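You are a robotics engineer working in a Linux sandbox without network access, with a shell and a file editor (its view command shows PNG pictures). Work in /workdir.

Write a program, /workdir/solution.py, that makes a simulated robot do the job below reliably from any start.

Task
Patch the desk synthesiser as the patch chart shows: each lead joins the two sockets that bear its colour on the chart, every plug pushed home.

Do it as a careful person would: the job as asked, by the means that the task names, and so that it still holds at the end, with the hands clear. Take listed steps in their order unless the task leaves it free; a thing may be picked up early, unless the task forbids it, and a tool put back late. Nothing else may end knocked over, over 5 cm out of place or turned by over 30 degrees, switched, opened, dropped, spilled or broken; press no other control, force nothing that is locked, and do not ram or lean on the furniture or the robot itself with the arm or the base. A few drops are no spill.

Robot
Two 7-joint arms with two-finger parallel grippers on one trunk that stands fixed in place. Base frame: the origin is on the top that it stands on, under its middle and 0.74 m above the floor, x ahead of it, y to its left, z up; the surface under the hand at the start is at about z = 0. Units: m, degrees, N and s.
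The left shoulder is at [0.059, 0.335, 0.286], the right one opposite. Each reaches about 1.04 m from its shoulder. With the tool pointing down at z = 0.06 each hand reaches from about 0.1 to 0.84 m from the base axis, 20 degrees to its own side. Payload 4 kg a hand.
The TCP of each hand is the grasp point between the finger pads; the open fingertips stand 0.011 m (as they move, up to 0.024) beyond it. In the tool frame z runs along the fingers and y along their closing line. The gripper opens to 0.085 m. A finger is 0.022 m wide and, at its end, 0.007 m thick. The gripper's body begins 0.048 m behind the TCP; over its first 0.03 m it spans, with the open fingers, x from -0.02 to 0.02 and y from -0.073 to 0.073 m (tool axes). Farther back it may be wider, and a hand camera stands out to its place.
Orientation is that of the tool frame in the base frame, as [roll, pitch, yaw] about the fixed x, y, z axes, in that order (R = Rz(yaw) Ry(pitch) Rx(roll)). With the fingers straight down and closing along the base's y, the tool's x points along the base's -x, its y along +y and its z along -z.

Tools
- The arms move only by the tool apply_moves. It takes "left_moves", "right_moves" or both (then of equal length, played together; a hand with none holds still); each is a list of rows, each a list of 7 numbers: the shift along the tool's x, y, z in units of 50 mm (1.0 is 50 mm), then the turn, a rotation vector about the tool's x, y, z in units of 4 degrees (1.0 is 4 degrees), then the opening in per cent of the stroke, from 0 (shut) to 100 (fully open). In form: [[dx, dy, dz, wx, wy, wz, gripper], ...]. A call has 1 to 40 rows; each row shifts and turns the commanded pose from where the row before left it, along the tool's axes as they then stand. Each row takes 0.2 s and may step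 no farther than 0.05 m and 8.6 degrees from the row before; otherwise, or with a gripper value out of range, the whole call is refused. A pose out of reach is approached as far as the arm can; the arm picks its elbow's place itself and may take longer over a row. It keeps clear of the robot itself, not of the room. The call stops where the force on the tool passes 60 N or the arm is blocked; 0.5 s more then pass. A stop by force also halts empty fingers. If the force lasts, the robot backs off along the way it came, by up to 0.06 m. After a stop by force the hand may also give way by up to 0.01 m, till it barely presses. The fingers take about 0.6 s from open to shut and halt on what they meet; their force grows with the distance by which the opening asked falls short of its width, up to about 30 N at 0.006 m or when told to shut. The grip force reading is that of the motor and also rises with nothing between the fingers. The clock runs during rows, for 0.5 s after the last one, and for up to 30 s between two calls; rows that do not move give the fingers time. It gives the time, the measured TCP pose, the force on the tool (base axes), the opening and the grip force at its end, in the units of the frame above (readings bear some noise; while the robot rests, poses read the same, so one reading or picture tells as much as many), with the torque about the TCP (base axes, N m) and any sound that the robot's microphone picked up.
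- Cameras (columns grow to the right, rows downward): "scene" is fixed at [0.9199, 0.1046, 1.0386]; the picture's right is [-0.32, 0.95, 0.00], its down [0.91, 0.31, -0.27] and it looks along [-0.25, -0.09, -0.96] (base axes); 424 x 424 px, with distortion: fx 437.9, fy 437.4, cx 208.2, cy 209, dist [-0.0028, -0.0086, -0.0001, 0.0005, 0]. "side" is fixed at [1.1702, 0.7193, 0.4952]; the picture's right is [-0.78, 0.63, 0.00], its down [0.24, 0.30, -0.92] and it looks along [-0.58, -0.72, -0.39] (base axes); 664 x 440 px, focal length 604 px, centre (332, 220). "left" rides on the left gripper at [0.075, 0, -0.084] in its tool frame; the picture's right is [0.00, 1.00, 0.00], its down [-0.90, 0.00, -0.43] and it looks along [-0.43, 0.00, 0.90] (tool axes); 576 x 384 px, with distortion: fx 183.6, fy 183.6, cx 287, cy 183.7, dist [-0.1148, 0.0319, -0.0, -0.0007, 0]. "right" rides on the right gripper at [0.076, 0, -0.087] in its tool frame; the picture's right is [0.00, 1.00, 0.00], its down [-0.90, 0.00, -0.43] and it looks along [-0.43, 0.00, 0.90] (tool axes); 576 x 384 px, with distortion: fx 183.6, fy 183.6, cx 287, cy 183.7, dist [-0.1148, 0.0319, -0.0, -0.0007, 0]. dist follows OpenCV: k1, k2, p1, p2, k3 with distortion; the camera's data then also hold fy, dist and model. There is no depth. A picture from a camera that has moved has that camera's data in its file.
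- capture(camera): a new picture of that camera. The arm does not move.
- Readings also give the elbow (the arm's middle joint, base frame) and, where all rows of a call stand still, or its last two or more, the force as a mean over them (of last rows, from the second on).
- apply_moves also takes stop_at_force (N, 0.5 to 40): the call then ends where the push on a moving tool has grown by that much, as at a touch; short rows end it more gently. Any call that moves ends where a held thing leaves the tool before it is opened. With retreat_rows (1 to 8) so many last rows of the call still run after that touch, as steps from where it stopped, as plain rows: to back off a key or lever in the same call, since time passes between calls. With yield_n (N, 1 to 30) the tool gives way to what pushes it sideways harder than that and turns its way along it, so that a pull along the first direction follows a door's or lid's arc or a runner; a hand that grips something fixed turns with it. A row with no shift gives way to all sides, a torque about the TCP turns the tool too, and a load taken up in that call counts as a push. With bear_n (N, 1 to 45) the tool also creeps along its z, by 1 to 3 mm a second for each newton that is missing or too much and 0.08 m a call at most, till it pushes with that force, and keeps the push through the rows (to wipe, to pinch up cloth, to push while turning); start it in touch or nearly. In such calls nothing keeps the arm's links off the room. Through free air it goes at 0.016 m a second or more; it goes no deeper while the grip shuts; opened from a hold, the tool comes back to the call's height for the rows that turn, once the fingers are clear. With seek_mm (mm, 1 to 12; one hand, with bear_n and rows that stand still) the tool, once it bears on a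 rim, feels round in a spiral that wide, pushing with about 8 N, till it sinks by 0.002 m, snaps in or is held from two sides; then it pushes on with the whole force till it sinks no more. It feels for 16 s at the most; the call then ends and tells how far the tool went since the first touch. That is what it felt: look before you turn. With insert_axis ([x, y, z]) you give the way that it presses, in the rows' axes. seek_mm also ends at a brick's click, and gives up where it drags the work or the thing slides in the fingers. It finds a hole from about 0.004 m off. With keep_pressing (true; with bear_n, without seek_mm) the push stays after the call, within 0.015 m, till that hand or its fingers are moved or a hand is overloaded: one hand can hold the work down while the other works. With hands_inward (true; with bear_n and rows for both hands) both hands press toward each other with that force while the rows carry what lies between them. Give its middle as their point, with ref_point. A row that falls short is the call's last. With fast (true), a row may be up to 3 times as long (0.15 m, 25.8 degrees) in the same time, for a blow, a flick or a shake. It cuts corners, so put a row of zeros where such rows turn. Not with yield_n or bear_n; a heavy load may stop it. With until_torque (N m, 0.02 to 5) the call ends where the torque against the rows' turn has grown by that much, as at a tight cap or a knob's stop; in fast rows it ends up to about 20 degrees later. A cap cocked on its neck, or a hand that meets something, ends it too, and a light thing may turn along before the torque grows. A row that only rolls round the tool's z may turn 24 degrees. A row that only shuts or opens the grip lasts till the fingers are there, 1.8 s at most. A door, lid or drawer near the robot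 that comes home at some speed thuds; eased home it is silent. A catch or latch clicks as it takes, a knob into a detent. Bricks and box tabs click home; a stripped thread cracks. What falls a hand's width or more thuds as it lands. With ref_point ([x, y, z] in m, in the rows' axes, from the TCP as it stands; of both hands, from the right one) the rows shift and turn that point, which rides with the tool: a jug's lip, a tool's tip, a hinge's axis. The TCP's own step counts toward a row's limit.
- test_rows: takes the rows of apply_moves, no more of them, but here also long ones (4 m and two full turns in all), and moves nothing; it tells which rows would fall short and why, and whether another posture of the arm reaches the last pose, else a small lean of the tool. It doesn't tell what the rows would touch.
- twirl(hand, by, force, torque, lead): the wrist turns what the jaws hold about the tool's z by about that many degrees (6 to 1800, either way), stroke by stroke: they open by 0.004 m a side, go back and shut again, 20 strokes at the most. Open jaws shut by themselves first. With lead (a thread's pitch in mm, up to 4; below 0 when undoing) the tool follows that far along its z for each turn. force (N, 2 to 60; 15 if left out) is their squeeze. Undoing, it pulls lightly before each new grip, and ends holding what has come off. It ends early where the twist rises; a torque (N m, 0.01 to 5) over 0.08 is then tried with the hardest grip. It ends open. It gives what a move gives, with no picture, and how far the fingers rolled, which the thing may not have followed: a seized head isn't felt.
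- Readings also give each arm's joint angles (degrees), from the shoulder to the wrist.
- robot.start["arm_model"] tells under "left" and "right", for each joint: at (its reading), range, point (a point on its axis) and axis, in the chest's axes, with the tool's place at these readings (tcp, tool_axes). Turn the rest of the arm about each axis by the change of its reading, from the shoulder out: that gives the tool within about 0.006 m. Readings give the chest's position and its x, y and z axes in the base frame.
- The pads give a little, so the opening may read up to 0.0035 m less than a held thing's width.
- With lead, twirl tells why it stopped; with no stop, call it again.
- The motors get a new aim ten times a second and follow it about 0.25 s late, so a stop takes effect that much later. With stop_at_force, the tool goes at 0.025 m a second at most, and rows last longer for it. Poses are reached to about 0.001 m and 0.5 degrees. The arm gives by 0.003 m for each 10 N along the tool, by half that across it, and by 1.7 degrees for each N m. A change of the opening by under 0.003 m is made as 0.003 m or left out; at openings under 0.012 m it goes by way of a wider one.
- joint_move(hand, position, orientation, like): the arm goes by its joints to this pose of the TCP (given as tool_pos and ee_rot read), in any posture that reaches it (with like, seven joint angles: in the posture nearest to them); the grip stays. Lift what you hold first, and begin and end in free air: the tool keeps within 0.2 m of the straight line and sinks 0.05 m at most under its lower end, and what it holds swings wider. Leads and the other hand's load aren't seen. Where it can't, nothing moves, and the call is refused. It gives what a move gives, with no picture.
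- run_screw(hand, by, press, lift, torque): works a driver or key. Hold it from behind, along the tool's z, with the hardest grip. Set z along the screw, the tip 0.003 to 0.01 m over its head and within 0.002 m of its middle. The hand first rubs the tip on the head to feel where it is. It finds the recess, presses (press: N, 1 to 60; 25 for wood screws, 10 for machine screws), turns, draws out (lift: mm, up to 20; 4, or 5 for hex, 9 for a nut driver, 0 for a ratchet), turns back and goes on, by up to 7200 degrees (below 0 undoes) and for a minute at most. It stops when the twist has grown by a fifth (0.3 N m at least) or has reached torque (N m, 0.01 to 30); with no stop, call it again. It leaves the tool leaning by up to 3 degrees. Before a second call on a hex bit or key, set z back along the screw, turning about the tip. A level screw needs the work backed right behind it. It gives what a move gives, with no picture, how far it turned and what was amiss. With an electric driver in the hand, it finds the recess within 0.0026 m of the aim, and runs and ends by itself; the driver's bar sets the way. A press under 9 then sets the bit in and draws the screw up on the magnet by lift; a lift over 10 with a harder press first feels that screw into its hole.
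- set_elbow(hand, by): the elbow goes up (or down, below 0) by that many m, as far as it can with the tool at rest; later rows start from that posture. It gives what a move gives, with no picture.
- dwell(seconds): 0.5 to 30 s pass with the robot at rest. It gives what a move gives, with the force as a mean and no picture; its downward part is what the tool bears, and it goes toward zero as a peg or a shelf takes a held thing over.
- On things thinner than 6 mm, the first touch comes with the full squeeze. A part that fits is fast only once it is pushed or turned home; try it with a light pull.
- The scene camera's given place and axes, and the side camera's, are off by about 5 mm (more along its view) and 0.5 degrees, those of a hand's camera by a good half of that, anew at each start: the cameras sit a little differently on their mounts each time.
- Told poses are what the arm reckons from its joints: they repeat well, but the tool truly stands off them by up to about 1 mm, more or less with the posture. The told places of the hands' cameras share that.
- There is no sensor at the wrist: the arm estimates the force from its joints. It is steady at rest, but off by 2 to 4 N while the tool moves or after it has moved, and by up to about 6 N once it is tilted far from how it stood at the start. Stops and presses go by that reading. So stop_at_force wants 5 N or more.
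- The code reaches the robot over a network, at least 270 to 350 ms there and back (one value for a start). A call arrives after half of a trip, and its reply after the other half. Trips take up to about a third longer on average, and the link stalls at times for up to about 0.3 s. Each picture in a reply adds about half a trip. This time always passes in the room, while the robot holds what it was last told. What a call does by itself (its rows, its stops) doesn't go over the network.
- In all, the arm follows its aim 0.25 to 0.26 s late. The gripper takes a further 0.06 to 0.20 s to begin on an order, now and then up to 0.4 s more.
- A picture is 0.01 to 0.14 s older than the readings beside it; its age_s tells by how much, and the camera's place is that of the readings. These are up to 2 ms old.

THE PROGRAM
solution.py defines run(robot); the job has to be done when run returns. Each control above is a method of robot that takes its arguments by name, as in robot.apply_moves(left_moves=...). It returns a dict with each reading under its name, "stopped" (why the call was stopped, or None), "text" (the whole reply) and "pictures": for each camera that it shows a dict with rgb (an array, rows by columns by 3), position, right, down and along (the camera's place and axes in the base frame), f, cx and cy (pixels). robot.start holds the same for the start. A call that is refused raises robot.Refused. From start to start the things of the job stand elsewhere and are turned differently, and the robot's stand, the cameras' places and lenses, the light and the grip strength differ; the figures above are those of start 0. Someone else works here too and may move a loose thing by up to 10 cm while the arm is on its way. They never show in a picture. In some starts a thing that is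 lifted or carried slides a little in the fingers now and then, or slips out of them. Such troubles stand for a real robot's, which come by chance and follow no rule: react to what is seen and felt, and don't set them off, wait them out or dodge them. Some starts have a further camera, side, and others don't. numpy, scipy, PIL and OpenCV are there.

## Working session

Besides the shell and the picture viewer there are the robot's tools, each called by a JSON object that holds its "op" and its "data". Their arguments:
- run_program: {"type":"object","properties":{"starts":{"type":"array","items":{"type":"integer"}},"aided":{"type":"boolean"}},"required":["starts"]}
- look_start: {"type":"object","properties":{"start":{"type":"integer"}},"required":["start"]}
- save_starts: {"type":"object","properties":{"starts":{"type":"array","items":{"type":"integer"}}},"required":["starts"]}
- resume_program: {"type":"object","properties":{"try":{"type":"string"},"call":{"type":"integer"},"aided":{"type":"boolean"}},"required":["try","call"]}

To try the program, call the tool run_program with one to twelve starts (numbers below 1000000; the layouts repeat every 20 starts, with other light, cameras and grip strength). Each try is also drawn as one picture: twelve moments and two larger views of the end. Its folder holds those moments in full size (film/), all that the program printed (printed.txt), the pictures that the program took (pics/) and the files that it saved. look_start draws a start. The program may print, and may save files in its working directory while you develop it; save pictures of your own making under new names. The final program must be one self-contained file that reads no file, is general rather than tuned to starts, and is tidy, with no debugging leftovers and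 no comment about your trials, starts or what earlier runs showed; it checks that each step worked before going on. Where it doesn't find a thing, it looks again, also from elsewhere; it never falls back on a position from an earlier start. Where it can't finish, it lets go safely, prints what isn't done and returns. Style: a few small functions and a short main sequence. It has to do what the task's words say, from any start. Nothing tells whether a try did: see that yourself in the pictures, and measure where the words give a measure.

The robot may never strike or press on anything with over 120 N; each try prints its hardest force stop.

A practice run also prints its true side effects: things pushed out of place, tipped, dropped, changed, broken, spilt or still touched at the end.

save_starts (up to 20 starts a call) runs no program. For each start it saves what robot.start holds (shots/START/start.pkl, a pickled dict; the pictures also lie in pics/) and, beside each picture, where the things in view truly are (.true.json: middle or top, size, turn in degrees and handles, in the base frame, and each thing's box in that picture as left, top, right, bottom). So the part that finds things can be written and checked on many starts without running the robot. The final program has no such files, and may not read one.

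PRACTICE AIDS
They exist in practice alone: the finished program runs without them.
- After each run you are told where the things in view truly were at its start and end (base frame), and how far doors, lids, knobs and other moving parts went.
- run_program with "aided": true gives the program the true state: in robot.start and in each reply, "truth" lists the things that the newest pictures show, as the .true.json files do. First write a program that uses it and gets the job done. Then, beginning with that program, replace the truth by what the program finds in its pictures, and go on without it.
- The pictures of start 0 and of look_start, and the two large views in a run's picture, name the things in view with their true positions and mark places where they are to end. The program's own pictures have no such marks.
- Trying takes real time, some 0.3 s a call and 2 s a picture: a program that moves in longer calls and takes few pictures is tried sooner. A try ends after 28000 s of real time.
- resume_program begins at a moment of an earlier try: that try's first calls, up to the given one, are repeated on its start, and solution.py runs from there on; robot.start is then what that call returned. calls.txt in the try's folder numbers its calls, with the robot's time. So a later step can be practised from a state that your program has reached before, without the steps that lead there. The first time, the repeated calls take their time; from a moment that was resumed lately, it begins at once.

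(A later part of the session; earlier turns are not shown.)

```bash
cd /workdir; cat src/c_sockets.py src/d_plugs.py src/e_rig.py
```

```text
def spot_sockets(view, reach):
    """The sockets that show clearly within reach of their expected places: (indices, pixels).

    The view is in the synthesiser's frame.
    """
    step, half = 0.00025, 32
    radius = np.hypot(*np.mgrid[-half:half + 1, -half:half + 1]) * step
    nut = np.clip((radius - 0.0062) / 0.0008, -1, 1) + np.clip((radius - 0.002) / 0.0008, -1, 1) / 2
    spare = int(reach / step)
    span = np.arange(-half - spare, half + spare + 1) * step
    patch = lattice(span, span, [0]).reshape(len(span), len(span), 3)
    grey, indices, pixels = view.rgb.min(axis=2), [], []
    for k, socket in enumerate(SOCKETS):
        seen = view.sample(grey, socket + patch, 0)
        score = cv2.matchTemplate(seen, nut.astype(np.float32), cv2.TM_CCOEFF_NORMED)
        i, j = np.unravel_index(score.argmax(), score.shape)
        rim = seen[i:i + 2 * half + 1, j:j + 2 * half + 1][np.abs(radius - 0.0076) < 0.0004]
        if score[i, j] > 0.6 and 0 < min(i, j) <= max(i, j) < 2 * spare and rim.min() > 0.7 * np.median(rim) > 0.2:
            indices.append(k)
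            pixels.append(view.project(socket + patch[i + half, j + half]))
    return indices, np.reshape(pixels, (-1, 2))


def socket_misfit(view, spotted):
    indices, pixels = spotted
    return (view.project(SOCKETS[indices]) - pixels).ravel() / 0.2


def solve(residuals, spread):
    """Robust least squares for corrections that are expected to lie within this spread of zero."""
    spread = np.asarray(spread)

    def all_residuals(x):
        misfit = residuals(x * spread)
        return np.r_[np.sign(misfit) * 1.5 * np.sqrt(np.log1p((misfit / 1.5) ** 2)), x]
    first = least_squares(lambda x: np.r_[residuals(x * spread), x], np.zeros(len(spread)), loss="soft_l1")
    return least_squares(all_residuals, first.x).x * spread


def fit_mount(views, synth):
    """A hand camera's mounting error and the synthesiser's stand, from several views of it."""
    def placed(x):
        return [view.shifted(x[:6]).within(synth + x[6:]) for view in views]
    x = np.zeros(10)
    for reach in (0.02, 0.008, 0.002):
        spotted = [spot_sockets(view, reach) for view in placed(x)]
        x = solve(lambda x: np.concatenate([socket_misfit(*pair) for pair in zip(placed(x), spotted)]),
                  [0.003, 0.003, 0.005] + [0.006] * 3 + [0.03, 0.03, 0.001, 0.1])
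    if sum(len(indices) >= 5 for indices, _ in spotted) < 3:
        raise Trouble("too few sockets show to calibrate the camera")
    return x[:6], synth + x[6:]


def align(view, synth):
    """The view in the synthesiser's frame, its camera put right by the sockets that show."""
    first = view = view.within(synth)
    for reach in (0.005, 0.002):
        spotted = spot_sockets(view, reach)
        view = first.shifted(solve(lambda x: socket_misfit(first.shifted(x), spotted), [0.001] * 3 + [0.003] * 3))
    note("align", view.camera, len(spotted[0]), np.round(1000 * (view.place - first.place), 1))  # DEV
    return view
# ---------------------------------------------------------------- plugs

# Along a plug from its centre: the tip of the pin and the front of the barrel.
TIP, SHOULDER, BARREL = 0.025, 0.011, 0.005
# Where a plug's colour shows and where it doesn't: (along, across, weight).
PLUG_PATTERN = np.array(
    [(t, 0, 0.05) for t in (-0.028, -0.02, -0.012, -0.004, 0.003, 0.008)]
    + [(t, s * 0.003, 0.7 / 6) for t in (-0.011, -0.002, 0.007) for s in (-1, 1)]
    + [(t, s * w, -0.06) for t, w in ((-0.03, 0.005), (-0.024, 0.006), (-0.011, 0.008), (-0.002, 0.008), (0.007, 0.008))
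       for s in (-1, 1)] + [(t, 0, -0.2) for t in (0.015, 0.02)])


def hue_leeway(colour):
    """How many degrees a hue may differ from a lead's before it is nearer another's."""
    return min([25] + [abs((HUES[other] - HUES[colour] + 180) % 360 - 180) / 2 for other in HUES if other != colour])


def tint(view, colour):
    """How surely each pixel shows a lead of this colour, from 0 to 1."""
    top = view.rgb.max(axis=2)
    saturation = np.ptp(view.rgb, axis=2) / (top + 0.05)
    floor = 0.3 if colour in ("red", "orange", "yellow") else 0.15
    near = (hue_leeway(colour) - hue_gap(view.rgb, colour)) / 5 + 0.5
    return np.clip((saturation - floor) / 0.3, 0, 1) * np.clip(near, 0, 1)


def search_plugs(views, colour, centres, directions):
    """The plugs among these centres and directions that all views agree on: [(score, pose)], best first."""
    tints = [tint(view, colour) for view in views]
    for view, image in zip(views, tints):
        centres = centres[view.sample(image, centres, 0) > 0.3]
    if len(centres) > 1500:
        ring = lattice(*[[-0.01, 0, 0.01]] * 3)
        spill = sum(view.sample(image, centres[:, None] + ring, 0).mean(axis=1) - view.sample(image, centres, 0)
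                    for view, image in zip(views, tints))
        centres = centres[np.argsort(spill)[:1500]]
    along, across, weights = PLUG_PATTERN.T
    score = np.zeros((len(centres), len(directions)))
    for view, image in zip(views, tints):
        sideways = np.cross(directions, (centres - view.place)[:, None])
        sideways /= np.linalg.norm(sideways, axis=-1, keepdims=True) + 1e-9
        points = (centres[:, None, None] + along[:, None] * directions[:, None]
                  + across[:, None] * sideways[:, :, None])
        score += view.sample(image, points, 0) @ weights / len(views)
    found = []
    while score.size and score.max() > 0.2 and len(found) < 8:
        i, j = np.unravel_index(score.argmax(), score.shape)
        found.append((score[i, j], (centres[i], directions[j])))
        offsets = centres - centres[i]
        lengthwise = np.clip(offsets @ directions[j], -0.025, 0.012)
        score[np.linalg.norm(offsets - lengthwise[:, None] * directions[j], axis=1) < 0.008] = 0
    return found


def barrel_end(view, colour, plug):
    """How far along its axis a plug lies from where it is expected, by the end of its colour; None if unclear."""
    centre, axis = plug
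    slope = abs(unit(centre - view.place) @ axis)
    end = SHOULDER + BARREL * slope / np.sqrt(1 - slope ** 2)
    shifts = np.arange(-0.015, 0.015, 0.00025)
    marks = np.array([-0.005, -0.003, -0.001, 0.001, 0.003, 0.005])
    seen = view.sample(tint(view, colour), centre + (end + shifts[:, None] + marks)[..., None] * axis, 0)
    steps = seen @ np.sign(-marks) / 3
    best = np.argmax(steps - (shifts / 0.03) ** 2)
    return shifts[best] if steps[best] > 0.35 else None


def behind_fingers(view, points, grips):
    """Which points the fingers hide. A grip is (tool pose, width)."""
    way = view.place - points
    way /= np.linalg.norm(way, axis=1, keepdims=True)
    hidden = np.zeros(len(points), bool)
    for (position, axes), width in grips:
        x, y, z = ((points[:, None] + np.arange(0, 0.05, 0.001)[:, None] * way[:, None] - position) @ axes).T
        outward = np.abs(y) - width / 2
        hidden |= ((np.abs(x) < 0.012) & (z < 0.025) & (outward > 0.0008)
                   & (outward < 0.008 + 0.3 * np.maximum(0.01 - z, 0))).any(axis=0)
    return hidden


def silhouette(view, plug):
    """Points on the outline of a plug's coloured body, with the outward normal at each."""
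    centre, axis = plug
    sight = unit(centre - view.place)
    across = unit(np.cross(axis, sight))
    bulge = np.cross(across, axis) * -np.sign(axis @ sight)
    points, normals = [], []
    for sign in (-1, 1):
        for t in (-0.022, -0.019, -0.016, -0.012, -0.008, -0.004, 0.0, 0.003, 0.006, 0.009):
            radius = np.interp(t, [-0.025, -0.014, -0.0139], [0.00225, 0.00425, BARREL])
            points.append(centre + t * axis + sign * radius * across)
            normals.append(sign * across)
        for angle in (0.7, 0.95):
            points.append(centre + SHOULDER * axis + BARREL * (sign * np.cos(angle) * across + np.sin(angle) * bulge))
            normals.append(sign * unit(np.cross(sight, np.cos(angle) * bulge - sign * np.sin(angle) * across)))
            normals[-1] *= np.sign(normals[-1] @ axis)
    return np.array(points), np.array(normals)


def find_edges(view, colour, plug, grips, reach):
    """Where the colour ends near a plug's expected outline: (outline points, normals, offsets, doubts)."""
    points, normals = silhouette(view, plug)
    pixel = 0.001 / np.linalg.norm(view.project(points + 0.001 * normals) - view.project(points), axis=1).clip(0.1)
    offsets = np.linspace(-1, 1, 41) * (reach + 2 * pixel)[:, None]
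    rgb = view.sample(view.rgb, points[:, None] + offsets[..., None] * normals[:, None], 0)
    chroma = np.ptp(rgb, axis=2) * np.clip(2 - hue_gap(rgb, colour) / hue_leeway(colour), 0, 1)
    fall = np.maximum(-np.gradient(chroma, axis=1), 0)
    peak = np.take_along_axis(offsets, fall.argmax(axis=1)[:, None], 1)
    fall *= np.abs(offsets - peak) < 1.6 * pixel[:, None]
    found = (fall * offsets).sum(axis=1) / (fall.sum(axis=1) + 1e-6)
    inside = view.sample(tint(view, colour), points + (found - 1.5 * pixel)[:, None] * normals, 0)
    good = (fall.sum(axis=1) > 0.04) & (inside > 0.4) & (np.abs(found) < reach) & ~behind_fingers(view, points, grips)
    return points[good], normals[good], found[good], 0.4 * pixel[good]


def fit_plug(views, colour, plug, firm_axis, spread, grips=()):
    """Refine a plug's pose by its outline. Gives the pose and, for each view, how many edges agree.

    spread tells how far it may be off: across firm_axis, along firm_axis, along the plug,
    turned about firm_axis and turned toward it.
    """
    axes = frame(plug[1], firm_axis)[:, [1, 0, 2]] * [-1, 1, 1]

    def placed(x):
        return plug[0] + axes @ x[:3], axes @ turn([x[4], x[3], 0])
    x = np.zeros(5)
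    for reach in (0.004, 0.003, 0.002, 0.0012):
        centre, now = placed(x)
        edges = [find_edges(view, colour, (centre, now[:, 2]), grips, reach) for view in views]
        points, normals, offsets, doubts = (np.concatenate(part) for part in zip(*edges))
        local = (points - centre) @ now

        def misfit(x):
            centre, now = placed(x)
            return (np.sum((centre + local @ now.T - points) * normals, axis=1) - offsets) / doubts
        x = solve(misfit, spread)
    centre, now = placed(x)
    agree = np.split(np.abs(misfit(x)) < 2.5, np.cumsum([len(part[0]) for part in edges])[:-1])
    return (centre, now[:, 2]), [int(part.sum()) for part in agree]


# ---------------------------------------------------------------- arms

def leaning(azimuth, lean):
    """Tool axes with the camera toward the azimuth and the wrist leaning that way by lean."""
    return frame(-np.cos(lean) * UP - np.sin(lean) * heading(azimuth), heading(azimuth))


def tilt_and_roll(hand, axes):
    """Tool axes as a tilt from straight down and the camera's azimuth, counted the way the wrist can turn."""
    tilt = Rotation.align_vectors([axes[:, 2]], [-UP])[0].as_rotvec()
    x, y, _ = axes[:, 0] @ turn(tilt)
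    return np.r_[tilt, SIDE[hand] * ((SIDE[hand] * np.arctan2(y, x) - 1.4) % (2 * np.pi) + 1.4)]


def between(hand, start, goal, parts):
    """Poses at these parts of the way from one pose to another."""
    first, last = tilt_and_roll(hand, start[1]), tilt_and_roll(hand, goal[1])
    angles = first + np.outer(parts, last - first)
    return [(start[0] + part * (goal[0] - start[0]), turn(angle[:3]) @ leaning(angle[3], 0))
            for part, angle in zip(parts, angles)]


def hand_balls(half_gap):
    """The hand's outline as balls (x, y, z, radius) in the tool frame."""
    pair = [(x, half_gap + 0.004, z, 0.005) for x in (-0.006, 0.006) for z in (0.019, 0.006)]
    pair += [(0, half_gap + 0.009, -0.012, 0.012), (0, half_gap / 2 + 0.028, -0.036, 0.018),
             (0, 0.048, -0.062, 0.021), (0.055, 0.028, -0.157, 0.022)]
    middle = [(0.078, 0, -0.09, 0.025), (0.045, 0, -0.115, 0.025), (-0.04, 0, -0.09, 0.028)]
    middle += [(0, 0, z, 0.045) for z in np.arange(-0.095, -0.33, -0.04)]
    return np.array(pair + [(x, -y, z, r) for x, y, z, r in pair] + middle)


def arm_strain(hand, shoulder, pose):
    """How awkward a pose is for the arm (0 is easy, over 1 is not to be tried), and its links as balls."""
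    upper, fore = 0.421, 0.314
    wrist = pose[0] - 0.31 * pose[1][:, 2]
    span = np.linalg.norm(wrist - shoulder)
    top, _, line = frame(wrist - shoulder, UP).T
    along = np.clip((upper ** 2 - fore ** 2 + span ** 2) / (2 * span), -upper, upper)
    choices = []
    for swivel in np.radians([15, 25, 35, 45, 60]):
        out = np.cos(swivel) * top + SIDE[hand] * np.sin(swivel) * np.cross(top, line)
        elbow = shoulder + along * line + np.sqrt(upper ** 2 - along ** 2) * out
        forearm = frame(wrist - elbow, -out)
        bend, back = pose[1][:, 2] @ forearm, -forearm[:, 2] @ pose[1]
        twist = np.degrees(np.arctan2(SIDE[hand] * bend[1], bend[0]))
        roll = 180 - np.degrees(np.arctan2(SIDE[hand] * back[1], back[0])) % 360
        excess = np.array([(abs(twist) - 125) / 45, (roll - 130) / 40, (-roll - 20) / 60,
                           (np.degrees(np.arccos(bend[2])) - 95) / 20, (swivel - 0.3) / 0.9,
                           (span - 0.66) / 0.055, (0.36 - span) / 0.08,
                           (0.1 - (elbow - shoulder) @ unit(line * [1, 1, 0])) / 0.1])
        choices.append((np.sum(np.maximum(excess, 0) ** 2), elbow))
    strain, elbow = min(choices, key=lambda choice: choice[0])
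    links = np.vstack([np.linspace(shoulder, elbow, 8), np.linspace(elbow, wrist, 7)])
    return strain, np.c_[links, np.full(len(links), 0.05)]


class Rig:
    """The robot's hands and cameras, moved by poses (position, axes) in the base frame."""

    def __init__(self, robot):
        self.robot, self.last = robot, robot.start
        self.cameras = [name for name in ("scene", "side") if name in robot.start["pictures"]]
        self.opening = {hand: 100 for hand in SIDE}
        self.held = {hand: None for hand in SIDE}
        self.slipped = set()
        self.first = {hand: (View(hand, robot.start["pictures"][hand]), self.pose(hand)) for hand in SIDE}
        self.mount = {hand: np.zeros(6) for hand in SIDE}
        self.shoulder = {hand: np.add(robot.start["arm_model"][hand]["point"][1], robot.start["chest position"])
                         for hand in SIDE}

    def pose(self, hand):
        return (np.array(self.last[hand + "_tool_pos"]),
                Rotation.from_euler("xyz", self.last[hand + "_ee_rot"], degrees=True).as_matrix())

    def width(self, hand):
        return self.last[hand + "_gripper_width"]

    def force(self, hand):
        return np.array(self.last[hand + "_contact_force"])

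    def look(self, camera):
        view = View(camera, self.robot.capture(camera=camera)["pictures"][camera])
        return view.shifted(self.mount[camera]) if camera in SIDE else view

    def tool_in(self, view):
        """The pose of the tool that carries a view's camera, in the frame of that view."""
        first, (position, axes) = self.first[view.camera]
        first = first.shifted(self.mount[view.camera])
        change = view.axes @ first.axes.T
        return view.place + change @ (position - first.place), change @ axes

    def take_in(self, reply):
        """Keep a reply's readings, and notice fingers that have closed on the cable or on nothing."""
        self.last = reply
        lost = [hand for hand in SIDE
                if self.held[hand] and self.width(hand) < (0.001 if hand in self.slipped else 0.0075)]
        for hand in lost:
            self.slipped.add(hand)
            if self.width(hand) < 0.001:
                self.held[hand] = None
        if lost:
            raise Trouble(f"the plug slipped in the {' and '.join(lost)} hand")
        if reply["stopped"]:
            raise Trouble(f"a move was stopped: {reply['stopped']}")

    def play(self, rows):
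        self.take_in(self.robot.apply_moves(**{hand + "_moves": rows[hand] for hand in rows}))

    def wait(self, seconds):
        self.take_in(self.robot.dwell(seconds=seconds))

    def grip(self, hand, opening):
        self.opening[hand], self.held[hand] = opening, None
        self.slipped.discard(hand)
        self.play({hand: [[0, 0, 0, 0, 0, 0, opening]]})

    def nudge(self, hand, shifts):
        """Shift the commanded position row by row, whatever the hand bears on."""
        steps = np.array(shifts) @ self.pose(hand)[1] / 0.05
        self.play({hand: [[*step, 0, 0, 0, self.opening[hand]] for step in steps.tolist()]})

    def move(self, goals, speed=0.2):
        """Take hands straight to their goals, starting and ending gently."""
        count = 2
        for hand, (position, axes) in goals.items():
            change = tilt_and_roll(hand, axes) - tilt_and_roll(hand, self.pose(hand)[1])
            angle = np.degrees(np.linalg.norm(change[:3]) + abs(change[3]))
            count = max(count, np.linalg.norm(position - self.pose(hand)[0]) / min(speed, 0.245) / 0.2, angle / 8.4)
        parts = (1 - np.cos(np.linspace(0, np.pi, int(np.ceil(count * np.pi / 2)) + 1))) / 2
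        rows = {}
        for hand, goal in goals.items():
            poses = between(hand, self.pose(hand), goal, parts)
            rows[hand] = [[*((b[0] - a[0]) @ a[1] / 0.05).tolist(),
                           *(Rotation.from_matrix(a[1].T @ b[1]).as_rotvec(degrees=True) / 4).tolist(),
                           self.opening[hand]] for a, b in zip(poses, poses[1:])]
        for first in range(0, len(parts) - 1, 40):
            self.play({hand: rows[hand][first:first + 40] for hand in rows})
        if any(np.linalg.norm(self.pose(hand)[0] - goals[hand][0]) > 0.012 for hand in goals):
            raise Trouble("a hand did not get where it was sent")
```

```bash
cd /workdir; cat src/f_desk.py src/g_pick.py src/h_hand.py
```

```text
# ---------------------------------------------------------------- keeping clear

def box_gap(points, low, high):
    return np.linalg.norm(np.maximum(np.maximum(low - points, points - high), 0), axis=-1)


def crowding(gaps, radii):
    """A penalty that passes 1 where balls come within a few millimetres of something."""
    return np.sum(2 * np.maximum(1 - (gaps - radii) / np.minimum(0.7 * radii, 0.02), 0) ** 2)


class Desk:
    """What is known of the job: where the synthesiser and the chart stand, and what is plugged in."""

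    def __init__(self, synth, chart):
        self.synth, self.chart = synth, chart
        self.stands = {}  # the synthesiser's stand as each arm reckons it
        self.patches, self.seated, self.doubtful, self.missed = {}, set(), set(), []

    def gaps(self, points):
        """Distance from each point to the synthesiser, the plugs in it and the chart."""
        local, board = from_base(self.synth, points), from_base(self.chart, points)
        gaps = [box_gap(local, [-0.12, -0.15, 0], [0.075, 0.15, PANEL])]
        gaps += [box_gap(local, knob - 0.008, knob + 0.008) for knob in KNOBS]
        gaps += [box_gap(local, SOCKETS[k] - 0.005, SOCKETS[k] + [0.005, 0.005, 0.05]) for k in self.seated]
        face = board @ [np.sin(CHART_SLANT), 0, np.cos(CHART_SLANT)]
        gaps += [box_gap(np.c_[board, face], [-0.18, -0.215, 0, -1], [0.005, 0.215, 0.265, 0.003])]
        return np.min(gaps, axis=0)

    def under(self, points):
        """The height of the table or the panel at these places."""
        return PANEL * (box_gap(from_base(self.synth, points)[..., :2], [-0.12, -0.15], [0.075, 0.15]) == 0)

    def hides(self, view, point):
        """Whether the chart or the synthesiser stands between the camera and the point."""
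        return (self.gaps(np.linspace(point + 0.01 * UP, view.place, 200)) == 0).sum() > 1


def body(rig, hand, pose, opening=None):
    """Strain and balls of a hand and its arm at a pose."""
    strain, links = arm_strain(hand, rig.shoulder[hand], pose)
    balls = hand_balls(max(0.005, 0.000425 * (rig.opening[hand] if opening is None else opening)))
    return strain, np.vstack([np.c_[balls[:, :3] @ pose[1].T + pose[0], balls[:, 3]], links])


def cost(rig, desk, goals, opening=None):
    """Strain and crowding with these hands at their goals and any other where it is."""
    poses = {hand: goals.get(hand) or rig.pose(hand) for hand in SIDE}
    bodies = {hand: body(rig, hand, poses[hand], opening if hand in goals else None) for hand in SIDE}
    left, right = (position - np.outer(np.linspace(0, 0.3, 16), axes[:, 2]) for position, axes in poses.values())
    total = (max(0.11 - cdist(left, right).min(), 0) / 0.015) ** 2
    for hand in goals:
        (strain, balls), others = bodies[hand], bodies[OTHER[hand]][1]
        gaps = (cdist(balls[:, :3], others[:, :3]) - others[:, 3]).min(axis=1) - 0.015
        total += strain + crowding(np.minimum(gaps, desk.gaps(balls[:, :3])), balls[:, 3])
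    return total


def travel(rig, desk, hand, goal, floor=0.0, speed=0.25):
    """Go to a pose straight, or by way of the lowest level above floor that is clear."""
    start, routes = rig.pose(hand), []
    for level in [floor] + [z for z in (0.16, 0.24, 0.34) if z > floor]:
        stops = [(p + UP * max(level - p[2], 0), axes) for p, axes in (start, goal)]
        worst = max(cost(rig, desk, {hand: pose}) for pose in between(hand, *stops, np.linspace(0.1, 0.9, 9)))
        routes.append((max(worst, 0.8) + level, stops))
    for stop in min(routes, key=lambda route: route[0])[1] + [goal]:
        here = rig.pose(hand)
        if np.linalg.norm(stop[0] - here[0]) > 0.006 or not np.allclose(stop[1], here[1], atol=0.03):
            rig.move({hand: stop}, speed)


def rest_pose(hand):
    return np.array([0.48, 0.5 * SIDE[hand], 0.3]), leaning(np.pi + 1.5 * SIDE[hand], 0)


def park(rig, desk, hand):
    if np.linalg.norm(rig.pose(hand)[0] - rest_pose(hand)[0]) > 0.01:
        travel(rig, desk, hand, rest_pose(hand), floor=0.22)


# ---------------------------------------------------------------- survey

def vantage_views(rig):
    """Pictures of the whole desk: from the fixed cameras, then from each hand held high."""
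    for camera in rig.cameras:
        yield rig.look(camera)
    for x, hand in itertools.product((0.5, 0.58), SIDE):
        rig.move({hand: (np.array([x, 0.1 * SIDE[hand], 0.34]), leaning(np.pi + 1.3 * SIDE[hand], -0.15))})
        view = rig.look(hand)
        rig.move({hand: rest_pose(hand)})
        yield view


def find_desk(rig):
    """Find the synthesiser and the chart, and read the chart."""
    synth = chart = patches = None
    for view in vantage_views(rig):
        if synth is None:
            likeness, stand = find_thing(view, SYNTH_PATTERN)
            synth = stand if likeness > 0.75 else None
        if patches is None:
            likeness, chart = find_thing(view, CHART_PATTERN)
            patches = read_chart(view, chart) if likeness > 0.75 else None
        if synth is not None and patches:
            desk = Desk(synth, chart)
            desk.patches = patches
            return desk
    raise Trouble("the synthesiser or its chart can't be made out")


def calibrate(rig, desk, hand):
    """Look at the sockets from several sides to learn how the hand's camera sits."""
    side, views = SIDE[hand], []
    for x, y, z, swing, lean in ((0.0, 0.11, 0.17, -75, -10), (0.0, 0.06, 0.15, -45, 5), (0.04, 0.07, 0.15, -10, 5),
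                                 (0.02, 0.05, 0.16, 10, 25), (0.02, -0.02, 0.13, 25, 35)):
        options = [(to_base(desk.synth, [x, side * y, z]),
                    leaning(desk.synth[3] + np.pi - side * np.radians(swing + extra), np.radians(lean)))
                   for extra in (0, -15, 15, -30, 30)]
        travel(rig, desk, hand, min(options, key=lambda pose: max(cost(rig, desk, {hand: pose}), 0.4)))
        rig.wait(0.5)
        views.append(rig.look(hand))
    rig.mount[hand], desk.stands[hand] = fit_mount(views, desk.synth)
    desk.synth = np.mean(list(desk.stands.values()), axis=0)
    note("mount", hand, rig.mount[hand], desk.stands[hand])  # DEV
    park(rig, desk, hand)


def survey(rig):
    rig.move({hand: (rig.pose(hand)[0] * [1, 1, 0] + 0.32 * UP, rig.pose(hand)[1]) for hand in SIDE})
    rig.move({hand: rest_pose(hand) for hand in SIDE})
    desk = find_desk(rig)
    for hand in SIDE:
        calibrate(rig, desk, hand)
    return desk


# ---------------------------------------------------------------- picking a lead up

LEVEL_DIRECTIONS = np.array([heading(angle) for angle in np.radians(np.arange(0, 360, 10))])


def lying_plugs(view, desk, colour, middle, reach, least):
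    """Plugs of this colour that lie on the table or the panel within reach of middle."""
    span = np.arange(-reach, reach, 0.002)
    centres = lattice(span + middle[0], span + middle[1], [BARREL])
    centres[:, 2] += desk.under(centres)
    return [plug for score, plug in search_plugs([view], colour, centres, LEVEL_DIRECTIONS)
            if score > least and not desk.hides(view, plug[0])]


def hands_for(desk, point):
    """Both hands, the one on the point's side of the synthesiser first."""
    return sorted(SIDE, key=lambda hand: -SIDE[hand] * from_base(desk.synth, point)[1])


def look_down(rig, desk, hand, point):
    """A picture from straight above a point."""
    options = []
    for swing, lean, height in itertools.product(np.radians([90, 60, 120, 30, 0]), (0, 0.25), (0.2, 0.27)):
        axes = leaning(desk.synth[3] + np.pi + SIDE[hand] * swing, lean)
        options.append((point + height * UP - axes @ [0.075, 0, -0.085], axes))
    travel(rig, desk, hand, min(options, key=lambda pose: max(cost(rig, desk, {hand: pose}), 0.5)), floor=0.15)
    return rig.look(hand)


def likely_places(rig, desk, colour):
    """Places to look for a lead: where the fixed cameras show its colour, then all round the synthesiser."""
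    for camera in rig.cameras:
        yield from (plug[0] for plug in lying_plugs(rig.look(camera), desk, colour, desk.synth, 0.5, 0.5)[:3])
    for y, x in itertools.product((-0.25, 0.25, -0.1, 0.1, -0.42), (0.06, -0.1)):
        yield to_base(desk.synth, [x, y, 0])


def clutter(view, plug):
    """The share of the fingers' way beside a lying plug that other cables take up."""
    across = np.cross(UP, plug[1])
    strip = np.r_[-0.02:-0.007:0.001, 0.008:0.021:0.001]
    rgb = view.sample(view.rgb, plug[0] + lattice(np.arange(-0.014, 0.01, 0.002), strip, [0]) @ [plug[1], across, UP], 0)
    return np.mean(np.ptp(rgb, axis=1) > 0.35 * rgb.max(axis=1) + 0.02)


def hold_for(lean, depth, level):
    """A plug's pose in the tool frame, at this many degrees to the fingers.

    Its axis runs depth inside a corner of the pads, and that corner lies at level along the plug.
    """
    axis = np.array([np.sin(np.radians(lean)), 0, np.cos(np.radians(lean))])
    inward = np.cross([0, np.sign(lean), 0], axis)
    return np.array([-0.011 * np.sign(lean), 0, 0.024]) + depth * inward - level * axis, axis


def pinch_pose(plug, lean):
    """The tool pose that pinches a lying plug, its fingertips just touching what the plug lies on."""
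    centre, axis = hold_for(lean, BARREL, np.interp(abs(lean), [40, 90], [-0.006, -0.013]))
    axes = frame(plug[1], -UP) @ frame(axis, UP).T
    return plug[0] - axes @ centre, axes


def best_pinch(rig, desk, hand, view, plugs):
    """The plug that is easiest to pinch, and how: (cost, plug, lean). At 40 degrees it can go straight in."""
    options = []
    for plug, (lean, dislike) in itertools.product(plugs, ((40, 0), (65, 1), (90, 1), (-90, 1.2), (-65, 1.4))):
        pose = pinch_pose(plug, lean)
        dislike += 20 * clutter(view, plug) + sum(np.linalg.norm(pose[0] - place) < 0.01 for place in desk.missed)
        options.append((cost(rig, desk, {hand: pose}, 30) + dislike, plug, lean))
    return min(options, key=lambda option: option[0])


def close_on_plug(rig, hand, hold):
    """Shut the fingers. Tells if they got a plug's barrel; if not, they open again."""
    opening = rig.opening[hand]
    rig.grip(hand, 0)
    if 0.008 < rig.width(hand) < 0.0115:
        rig.held[hand] = hold
    else:
        rig.grip(hand, opening)
    return bool(rig.held[hand])


def pinch(rig, desk, hand, colour, plug, lean):
    """Close in on a lying plug, check that it is still there, and grip it."""
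    position, axes = pinch_pose(plug, lean)
    rig.opening[hand] = 30
    desk.missed.append(position)
    travel(rig, desk, hand, (position + 0.035 * UP, axes), floor=0.1)
    view = rig.look(hand)
    plug, agree = fit_plug([view], colour, plug, UP, [0.003, 0.0002, 0.003, 0.15, 0.01],
                           [(rig.tool_in(view), rig.width(hand))])
    note("pinch", colour, hand, plug[0], plug[1], agree, lean, barrel_end(view, colour, plug))  # DEV
    if min(agree) < 10:
        raise Trouble("the plug is no longer where it lay")
    position, axes = pinch_pose(plug, lean)
    rig.move({hand: (position + 0.008 * UP, axes)})
    rig.move({hand: (position, axes)}, 0.02)
    rig.wait(0.5)
    position, axes = rig.pose(hand)
    if not close_on_plug(rig, hand, ((plug[0] - position) @ axes * [1, 0, 1], unit(plug[1] @ axes * [1, 0, 1]))):
        raise Trouble("the plug was not gripped")
    rig.move({hand: (position + 0.04 * UP, axes)}, 0.08)
    rig.move({hand: (position + 0.28 * UP, axes)}, 0.15)
    rig.move({hand: (np.array([0.5, position[1], 0.37]), leaning(np.pi + 0.5 * SIDE[hand], 0))}, 0.15)


def pick_up(rig, desk, colour):
    """Find a lead and lift it by one plug."""
    for hand in SIDE:
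        park(rig, desk, hand)
    for place in likely_places(rig, desk, colour):
        hand = hands_for(desk, place)[0]
        park(rig, desk, OTHER[hand])
        view = look_down(rig, desk, hand, place)
        plugs = lying_plugs(view, desk, colour, place, 0.16, 0.65)[:2]
        if plugs:
            effort, *how = best_pinch(rig, desk, hand, view, plugs)
            note("best", colour, effort, len(plugs))  # DEV
            return pinch(rig, desk, hand, colour, *how)
    raise Trouble("the lead can't be found")


# ---------------------------------------------------------------- taking the plugs tip down

# A plug goes in with the hand leaning, so that its cable passes clear of the hand.
TAKING_HOLD = hold_for(44, 0.008, -0.008)
PUSHING_HOLD = hold_for(40, 0.012, -0.0085)
STEEP_DIRECTIONS = np.array([unit([x, y, -1]) for x in np.arange(-0.45, 0.5, 0.15)
                             for y in np.arange(-0.45, 0.5, 0.15)])
# The leads that are in stand as arches; a hand at this height passes over them.
OVER_ARCHES = 0.27


def backward(hand, swing):
    """The azimuth back toward the robot, swung by so many degrees to the hand's own side."""
    return np.pi - SIDE[hand] * np.radians(swing)


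def tool_for(plug, toward, hold):
    """The tool pose, leaning toward an azimuth, at which a plug held like this has the given pose."""
    axes = frame(plug[1], heading(toward)) @ frame(hold[1], np.array([1.0, 0, 0])).T
    return plug[0] - axes @ hold[0], axes


def well_held(rig, hand):
    """Whether the pin can be set into a socket without the fingers or the camera meeting the panel."""
    if not rig.held[hand] or hand in rig.slipped:
        return False
    centre, axis = rig.held[hand]
    lowest = (np.array([0.011, 0, 0.024]) - centre) @ axis
    return 28 < np.degrees(np.arctan2(axis[0], axis[2])) < 54 and -0.002 < lowest < 0.014


def dangle(rig, holder, spot, axes):
    """The holder's pose, with these axes, from which the free plug hangs at a spot."""
    centre, way = (axes @ part for part in rig.held[holder])
    return spot + 0.07 * unit(way * [1, 1, 0]) + (0.252 + 0.058 * way[2]) * UP - centre, axes


def viewing_poses(taker, spot):
    """Poses from which a hand sees a dangling plug from different sides."""
    toward = backward(taker, 50)
    aside = heading(toward - SIDE[taker] * np.pi / 2)
    return [(spot + back * heading(toward) + shift * aside + rise * UP, leaning(toward, 0.6))
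            for back, shift, rise in ((0.04, 0.11, 0.09), (0.07, 0, 0.08), (0.1, 0.07, 0.04))]


def plan_hand_over(rig, desk, holder):
    """Where the free plug is to hang, over the bare table if both arms reach it there, and the holder's pose."""
    taker, options = OTHER[holder], []
    places = ((0.26, 0.16, 0), (0.22, 0.16, 0.2), (-0.24, 0.16, 0.6), (0, 0.24, 0.8))
    for x, (y, z, dislike) in itertools.product((-0.04, 0, -0.08), places):
        spot = to_base(desk.synth, [x, SIDE[holder] * y, z])
        poses = viewing_poses(taker, spot)[:2] + [tool_for((spot, -UP), backward(taker, 50), TAKING_HOLD)]
        for swing, lean in itertools.product((18, 0, -15), (0.3, 0.1)):
            above = dangle(rig, holder, spot, leaning(backward(holder, swing), lean))
            effort = max(cost(rig, desk, {holder: above, taker: pose}, 50) for pose in poses)
            options.append((max(effort, 0.4) + dislike, spot, above))
    note("spot", holder, min(o[0] for o in options), divmod(int(np.argmin([o[0] for o in options])), 6))  # DEV
    return min(options, key=lambda option: option[0])[1:]


def side_by_side(rig, place):
    """With both plugs held, bring the hands level, high on either side of a place."""
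    rig.move({hand: (place * [1, 1, 0] + [0, 0.065 * SIDE[hand], OVER_ARCHES], leaning(backward(hand, 30), 0.65))
              for hand in SIDE}, 0.15)


def let_dangle(rig, desk, holder):
    """Let the other plug hang free from the holder. Gives the spot where it hangs."""
    taker, (spot, above) = OTHER[holder], plan_hand_over(rig, desk, holder)
    if rig.held[taker]:
        side_by_side(rig, np.mean([rig.pose(hand)[0] for hand in SIDE], axis=0))
        side_by_side(rig, spot)
        low = leaning(backward(taker, 50), 0.7)
        rig.move({holder: above, taker: (spot + 0.03 * UP, low)}, 0.15)
        rig.grip(taker, 50)
        rig.move({taker: (spot - 0.09 * low[:, 2], low)})
        rig.wait(3)
    else:
        park(rig, desk, taker)
        crossing = desk.under(np.linspace(rig.pose(holder)[0], spot, 20)).any()
        travel(rig, desk, holder, above, floor=0.46 if crossing else 0.36, speed=0.15)
        travel(rig, desk, taker, viewing_poses(taker, spot)[0], floor=OVER_ARCHES)
    return spot


def find_dangling(rig, hand, colour, spot):
    """Look at the dangling plug from two sides. Gives its pose and the views."""
    views, span = [], np.arange(-0.09, 0.09, 0.003)
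    for pose in viewing_poses(hand, spot):
        rig.move({hand: pose})
        views.append(rig.look(hand))
        for other in views[-2::-1]:
            found = search_plugs([views[-1], other], colour, spot + lattice(span, span, span[10:]), STEEP_DIRECTIONS)
            if found: note("dangling", found[0][0], found[0][1][0] - spot)  # DEV
            if found and found[0][0] > 0.5:
                return found[0][1], [other, views[-1]]
    raise Trouble("the dangling plug can't be seen")


def hand_over(rig, desk, holder, colour):
    """Let the other plug dangle from the holder and take it, anew if need be, with the other hand."""
    taker = OTHER[holder]
    if not rig.held[taker]:
        rig.opening[taker] = 50
    spot, toward = let_dangle(rig, desk, holder), backward(taker, 50)
    plug, views = find_dangling(rig, taker, colour, spot)
    for back in (0.03, 0):
        plug, agree = fit_plug(views, colour, plug, heading(toward), [0.003, 0.003, 0.003, 0.15, 0.15])
        note("take", taker, plug[0], plug[1], agree)  # DEV
        position, axes = tool_for(plug, toward, TAKING_HOLD)
        rig.move({taker: (position + back * heading(toward), axes)}, 0.05 + 3 * back)
        views.append(rig.look(taker))
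    if not close_on_plug(rig, taker, TAKING_HOLD):
        rig.move({taker: (position - 0.06 * axes[:, 2], axes)})
        raise Trouble("the dangling plug was missed")
    side_by_side(rig, spot)


def take_both(rig, desk, colour):
    """Go on until each hand holds one of the lead's plugs well."""
    if not any(rig.held.values()):
        pick_up(rig, desk, colour)
    while not all(well_held(rig, hand) for hand in SIDE):
        holder = max(SIDE, key=lambda hand: (well_held(rig, hand), bool(rig.held[hand]), hand not in rig.slipped))
        hand_over(rig, desk, holder, colour)
```

```bash
cd /workdir; cat src/i_insert.py src/j_job.py; cat dev/m2.py dev/hook.py dev/build.sh
```

```text
# ---------------------------------------------------------------- plugging in

SWINGS = (30, 20, 40, 10, 50, 0, 60)


def azimuth(desk, hand, swing):
    """The way a hand leans over the panel: toward its back, and by swing to the hand's own side."""
    return desk.synth[3] + backward(hand, swing)


def over(socket, height, toward, hold):
    """The tool pose with a plug upright and its tip this high over a socket."""
    return tool_for((socket + (TIP + height) * UP, -UP), toward, hold)


def facing(rig, hand):
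    """The azimuth toward which a hand leans now."""
    x, y, _ = rig.pose(hand)[1][:, 0]
    return np.arctan2(y, x)


def pin_tip(pose, hold):
    return pose[0] + pose[1] @ (hold[0] + TIP * hold[1])


def formation(rig, desk, hand, index, height, hold, shifts, other_swings):
    """The easiest goals with one hand's plug over a socket and the other hand at one of these shifts from it."""
    other, socket, options = OTHER[hand], to_base(desk.stands[hand], SOCKETS[index]), []
    for shift, swing, other_swing in itertools.product(shifts, SWINGS, other_swings):
        place = to_base(desk.synth, SOCKETS[index] + np.multiply(shift, [1, SIDE[other], 1]))
        options.append({hand: over(socket, height, azimuth(desk, hand, swing), hold),
                        other: (place, leaning(azimuth(desk, other, other_swing), 0.65))})
    costs = [cost(rig, desk, goals) + 0.3 * k / len(options) for k, goals in enumerate(options)]
    note("formation", hand, min(costs), int(np.argmin(costs)))  # DEV
    return options[int(np.argmin(costs))]


def measure_hold(rig, desk, hand, colour):
    """Measure with both hands' cameras how the plug sits in a hand. Tells if it showed clearly."""
    views = [align(rig.look(camera), desk.stands[camera]) for camera in (hand, OTHER[hand])]
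    position, axes = rig.tool_in(views[0])
    centre, axis = position + axes @ rig.held[hand][0], axes @ rig.held[hand][1]
    slide = barrel_end(views[0], colour, (centre, axis)) or 0
    plug, agree = fit_plug(views, colour, (centre + slide * axis, axis), axes[:, 1],
                           [0.003, 1e-5, 0.003, 0.12, 1e-4], [((position, axes), rig.width(hand))])
    note("hold", hand, round(1000 * slide, 1), agree, *[np.round([1000 * (h[0] + TIP * h[1]) @ np.cross([0, 1, 0], PUSHING_HOLD[1]), 1000 * (h[0] + TIP * h[1]) @ PUSHING_HOLD[1], np.degrees(np.arctan2(h[1][0], h[1][2]))], 1) for h in (rig.held[hand], ((plug[0] - position) @ axes, plug[1] @ axes))])  # DEV
    if agree[1] >= 5:
        rig.held[hand] = (plug[0] - position) @ axes, plug[1] @ axes
    return agree[1] >= 5


def inspect(rig, desk, hand, colour, index):
    """Hold the plug over its socket, where both cameras see it, and check the hold."""
    for height in (0.085, 0.125):
        shifts = [(0.035, 0.11, height + 0.065), (0.045, 0.13, height + 0.065)]
        rig.move(formation(rig, desk, hand, index, height, rig.held[hand], shifts, (40, 30, 50)))
        if measure_hold(rig, desk, hand, colour):
            break
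    else:
        rig.slipped.add(hand)
    if not well_held(rig, hand):
        raise Trouble(f"the plug sits badly in the {hand} hand")


def come_over(rig, desk, hand, index, hold, height):
    """Bring a hand high over a socket. The other one keeps near if it holds the lead, and else makes room."""
    goals = formation(rig, desk, hand, index, 0.003, hold, [(0.0, 0.13, 0.12), (0.05, 0.12, 0.12)], SWINGS[:4])
    goals[hand] = goals[hand][0] + height * UP, goals[hand][1]
    if not rig.held[OTHER[hand]]:
        park(rig, desk, OTHER[hand])
        del goals[OTHER[hand]]
    rig.move(goals)


def sight_socket(rig, desk, hand, index):
    """Where the arm has to reckon a socket to be, by what its camera sees. Gives that place and the view."""
    view = rig.look(hand)
    aligned = align(view, desk.stands[hand])
    told, seen = (pin_tip(rig.tool_in(each), PUSHING_HOLD) for each in (view, aligned))
    return told + turn(UP * desk.synth[3]) @ (SOCKETS[index] - seen), aligned


def take_aim(rig, desk, hand, colour, index):
    """Lower the pin to just over its socket. Gives the socket's place."""
    toward, hold = facing(rig, hand), rig.held[hand]
    rig.move({hand: over(to_base(desk.stands[hand], SOCKETS[index]), 0.015, toward, hold)}, 0.08)
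    rig.wait(0.5)
    socket, view = sight_socket(rig, desk, hand, index)
    position, axes = rig.tool_in(view)
    slide = barrel_end(view, colour, (position + axes @ hold[0], axes @ hold[1]))
    note("aim", hand, slide, np.round(1000 * (socket - to_base(desk.stands[hand], SOCKETS[index])), 1))  # DEV
    if abs(slide or 0) > 0.003:
        raise Trouble(f"the plug has slid in the {hand} hand")
    rig.move({hand: over(socket, 0.004, toward, hold)}, 0.03)
    return socket


def feel_for_socket(rig, hand, socket):
    """Set the pin down lightly, each time where the socket most likely is, until it sinks in."""
    span, stroke = np.arange(-0.006, 0.0061, 0.00025), -0.009 * UP
    axes = frame(UP, heading(facing(rig, hand)))
    offsets = lattice(span, span, [0])
    places = socket + offsets @ axes.T
    belief = (1 + np.sum((offsets / [0.0024, 0.0017, 1]) ** 2, axis=1)) ** -2.5
    sent, landings = np.zeros(3), [pin_tip(rig.pose(hand), rig.held[hand])]
    for _ in range(20):
        aim = places[gaussian_filter(belief.reshape(len(span), -1), 3).argmax()]
        shift = (aim - sent - np.mean(landings[-4:], axis=0)) * [1, 1, 0]
        rig.nudge(hand, [shift, 0 * shift] + [stroke / 4] * 4)
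        sent += shift
        tip = pin_tip(rig.pose(hand), rig.held[hand])
        note("probe", hand, np.round(1000 * (aim - socket) @ axes, 1)[:2], np.round(1000 * (tip - socket) @ axes, 1), np.round(rig.force(hand)))  # DEV
        if tip[2] < socket[2] - 0.0012:
            return np.r_[tip[:2], socket[2]]
        belief *= 1 - 0.85 * np.exp(-(np.linalg.norm((places - tip)[:, :2], axis=1) / 0.001) ** 4)
        landings.append(tip - sent)
        rig.nudge(hand, [-stroke / 2] * 2)
    raise Trouble("the pin does not find its socket")


def press(rig, hand, unloaded, limit, floor):
    """Push down step by step, giving way sideways, up to a force, a snap or the tip's floor. Tells if it snapped."""
    start, snapped, sent = rig.pose(hand)[0], "snap" in rig.last["text"], np.zeros(3)
    for _ in range(16):
        load = rig.force(hand) - unloaded
        if snapped or load[2] > limit or pin_tip(rig.pose(hand), rig.held[hand])[2] < floor:
            break
        shift = 0.0003 * load * [1, 1, 0] - 0.003 * UP
        rig.nudge(hand, [shift / 2] * 2)
        sent += shift
        snapped = "snap" in rig.last["text"]
        note("push", np.round(1000 * (rig.pose(hand)[0] - start), 1), np.round(rig.force(hand) - unloaded), snapped, round(1000 * (pin_tip(rig.pose(hand), rig.held[hand])[2] - floor), 1))  # DEV
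    rig.nudge(hand, [(rig.pose(hand)[0] - start - sent) / 2] * 2)
    return snapped or "snap" in rig.last["text"]


def push_home(rig, hand, socket, unloaded):
    """Slide the pin in up to the socket's catch, grip the plug anew, deep between the pads, and push it home."""
    if press(rig, hand, unloaded, 6, socket[2] - 0.015):
        return
    tip = pin_tip(rig.pose(hand), rig.held[hand])
    if tip[2] > socket[2] - 0.005:
        raise Trouble("the pin sticks at the socket's mouth")
    rig.grip(hand, 22)
    rig.move({hand: over(np.r_[tip[:2], socket[2]], -0.009, facing(rig, hand), PUSHING_HOLD)}, 0.03)
    unloaded = rig.force(hand)
    if not close_on_plug(rig, hand, PUSHING_HOLD):
        raise Trouble("the plug no longer stands in its socket")
    if not press(rig, hand, unloaded, 45, socket[2] - 0.0175):
        raise Trouble("the plug does not snap in")


def let_go(rig, hand):
    rig.grip(hand, 30)
    position, axes = rig.pose(hand)
    rig.move({hand: (position - 0.07 * axes[:, 2], axes)}, 0.1)


def plug_in(rig, desk, hand, colour, index):
    come_over(rig, desk, hand, index, rig.held[hand], 0.07)
    socket = take_aim(rig, desk, hand, colour, index)
    desk.doubtful.add(index)
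    unloaded = rig.force(hand)
    push_home(rig, hand, feel_for_socket(rig, hand, socket), unloaded)
    desk.doubtful.remove(index)
    desk.seated.add(index)
    let_go(rig, hand)


def pull_out(rig, desk, hand, index):
    """Take the plug, if there is one, out of a socket and keep hold of it."""
    rig.grip(hand, 30)
    come_over(rig, desk, hand, index, PUSHING_HOLD, 0.15)
    toward = facing(rig, hand)
    position, axes = over(to_base(desk.stands[hand], SOCKETS[index]), -0.012, toward, PUSHING_HOLD)
    rig.move({hand: (position - 0.05 * axes[:, 2], axes)}, 0.1)
    position, axes = over(sight_socket(rig, desk, hand, index)[0], -0.012, toward, PUSHING_HOLD)
    rig.move({hand: (position, axes)}, 0.05)
    desk.seated.discard(index)
    desk.doubtful.add(index)
    if close_on_plug(rig, hand, PUSHING_HOLD):
        rig.move({hand: (position + 0.035 * UP, axes)}, 0.02)
        rig.move({hand: (position + 0.1 * UP, axes)}, 0.1)
    else:
        let_go(rig, hand)
    desk.doubtful.remove(index)


# ---------------------------------------------------------------- the job

def working_order(patches):
    """Front sockets first, so that the hands don't lean over plugs that are already in."""
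    def in_the_way(first, later):
        return sum((PLACES[a][0] < PLACES[b][0]) * max(2 - abs(PLACES[a][1] - PLACES[b][1]), 0)
                   for a in patches[first] for b in patches[later])
    return min(itertools.permutations(sorted(patches, key=lambda colour: -sum(patches[colour]))),
               key=lambda order: sum(in_the_way(*pair) for pair in itertools.combinations(order, 2)))


def sockets_of(desk, colour):
    """The socket that each hand serves."""
    return dict(zip(("right", "left"), sorted(desk.patches[colour], key=lambda k: PLACES[k][::-1])))


def back_off(rig):
    """Open the empty hands and lift both clear of whatever they bear on."""
    for hand in SIDE:
        if not rig.held[hand]:
            rig.grip(hand, max(rig.opening[hand], 30))
        position, axes = rig.pose(hand)
        if position[2] < 0.16:
            rig.move({hand: (np.r_[position[:2], 0.18], axes)}, 0.06)


def patch(rig, desk, colour):
    """Take a lead from whatever state it is in to having both plugs home."""
    sockets = sockets_of(desk, colour)
    for hand, index in sockets.items():
        if index in desk.doubtful and not rig.held[hand]:
            pull_out(rig, desk, hand, index)
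        desk.doubtful.discard(index)
    for hand, index in sockets.items():
        if index in desk.seated and sockets[OTHER[hand]] not in desk.seated and not well_held(rig, OTHER[hand]):
            pull_out(rig, desk, hand, index)
    waiting = [hand for hand, index in sockets.items() if index not in desk.seated]
    if len(waiting) == 2:
        take_both(rig, desk, colour)
        side_by_side(rig, to_base(desk.synth, np.mean(SOCKETS[desk.patches[colour]], axis=0)))
    for hand in waiting:
        inspect(rig, desk, hand, colour, sockets[hand])
    for hand in reversed(waiting):
        plug_in(rig, desk, hand, colour, sockets[hand])
    rig.look(rig.cameras[-1])  # DEV


def set_aside(rig, desk, colour):
    """Let go of a lead that can't be patched: on the table, unless one of its plugs is in."""
    back_off(rig)
    for hand in SIDE:
        if rig.held[hand] and not desk.seated.intersection(desk.patches[colour]):
            spot = let_dangle(rig, desk, hand)
            park(rig, desk, OTHER[hand])
            rig.move({hand: (np.r_[spot[:2], desk.under(spot) + 0.05], rig.pose(hand)[1])}, 0.1)
        if rig.held[hand]:
            let_go(rig, hand)


def persist(rig, tries, step, *arguments):
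    """Carry out a step, and after any trouble back off and take it up again. Gives its result, or None."""
    for attempt in range(tries):
        try:
            if attempt:
                back_off(rig)
            return step(rig, *arguments)
        except (Trouble, rig.robot.Refused) as trouble:
            print(f"{step.__name__}: {trouble}")
            note("TROUBLE", step.__name__, trouble, rig.last["clock"])  # DEV
    return None


def review(rig, desk):
    """Look at the plugs from the side, and count as doubtful any that isn't seen to be home."""
    colours = {index: colour for colour, pair in desk.patches.items() for index in pair}
    for (x, y, swing), hand in itertools.product(((0.0, 0.15, 45), (-0.05, 0.06, 10), (0.06, 0.17, 60)), SIDE):
        park(rig, desk, OTHER[hand])
        options = [(to_base(desk.synth, [x, SIDE[hand] * y, z]), leaning(azimuth(desk, hand, swing + extra), 0.6))
                   for z in (0.2, 0.24) for extra in (0, -15, 15, -30)]
        travel(rig, desk, hand, min(options, key=lambda pose: max(cost(rig, desk, {hand: pose}), 0.5)), OVER_ARCHES)
        rig.wait(0.5)
        view = align(rig.look(hand), desk.stands[hand])
        note("review", hand, [barrel_end(view, colours[k], (SOCKETS[k] + SHOULDER * UP, -UP)) for k in sorted(desk.seated)])  # DEV


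def withdraw(rig, desk):
    for hand in SIDE:
        park(rig, desk, hand)


def run(robot):
    rig = Rig(robot)
    desk = persist(rig, 3, survey)
    for colour in working_order(desk.patches):
        note('=====',colour,rig.last['clock'])
        persist(rig, 6, patch, desk, colour)
        if not desk.seated.issuperset(desk.patches[colour]):
            print('NOT DONE',colour); persist(rig, 2, set_aside, desk, colour)
    persist(rig, 2, review, desk)
    persist(rig, 3, withdraw, desk)
    rig.look(rig.cameras[-1])
    print('seated',len(desk.seated))


import pickle as _pk, sys as _sys, time as _time, traceback as _tb
_LOG=[]
def note(*a): _LOG.append(('note',' '.join(str(np.round(x,4).tolist() if isinstance(x,(np.ndarray,float)) else x) for x in a)))
_OBJ={}
def _keep(cls):
    init=cls.__init__
    def f(s,*a,**k): _OBJ[cls.__name__]=s; init(s,*a,**k)
    cls.__init__=f
_keep(Rig);_keep(Desk)
def _snap(): return _pk.dumps({n:{k:v for k,v in vars(o).items() if k not in('robot','last','first')} for n,o in _OBJ.items()})
def resume(robot):
    import base64
    st=_pk.loads(base64.b64decode(STATE)); rig=Rig.__new__(Rig); desk=Desk.__new__(Desk)
    vars(rig).update(st['Rig']); vars(desk).update(st['Desk']); rig.robot=robot; _OBJ.update(Rig=rig,Desk=desk); rig.wait(0.5)
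    for h in SIDE: note('mount',h,rig.mount[h],desk.stands[h])
    return rig,desk
class _Spy:
    def __init__(s,r): s.r=r; s.start=r.start; s.Refused=r.Refused; s.n=0; _LOG.append(('start',s.slim(r.start)))
    def slim(s,o):
        o=dict(o); o['pictures']={c:dict(p,rgb=cv2.imencode('.png',p['rgb'])[1]) for c,p in o.get('pictures',{}).items()}; return o
    def __getattr__(s,k):
        def f(**kw):
            o=getattr(s.r,k)(**kw); s.n+=1; st=[]; fr=_sys._getframe(1)
            while fr and len(st)<7: st.append(fr.f_code.co_name); fr=fr.f_back
            _LOG.append(('call',s.n,k,kw,s.slim(o),st,_snap()))
            if 'truth' in o: s.truth=o['truth']
            return o
        return f
_run=run
def run(robot):
    t=_time.time(); c=_time.process_time()
    try: _run(_Spy(robot))
    except BaseException: note(_tb.format_exc()); print(_tb.format_exc()[-80:])
    finally: note('real',round(_time.time()-t),'cpu',round(_time.process_time()-c)); _pk.dump(_LOG,open('log.pkl','wb'))
#!/bin/bash
# usage: build.sh main.py [run call]
cd /workdir; cat src/[a-y]_*.py $1 dev/hook.py > solution.py; [ -n "$2" ] && python3 dev/state.py $2 $3 >> solution.py; python3 -c "import solution" ; wc -l solution.py
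```

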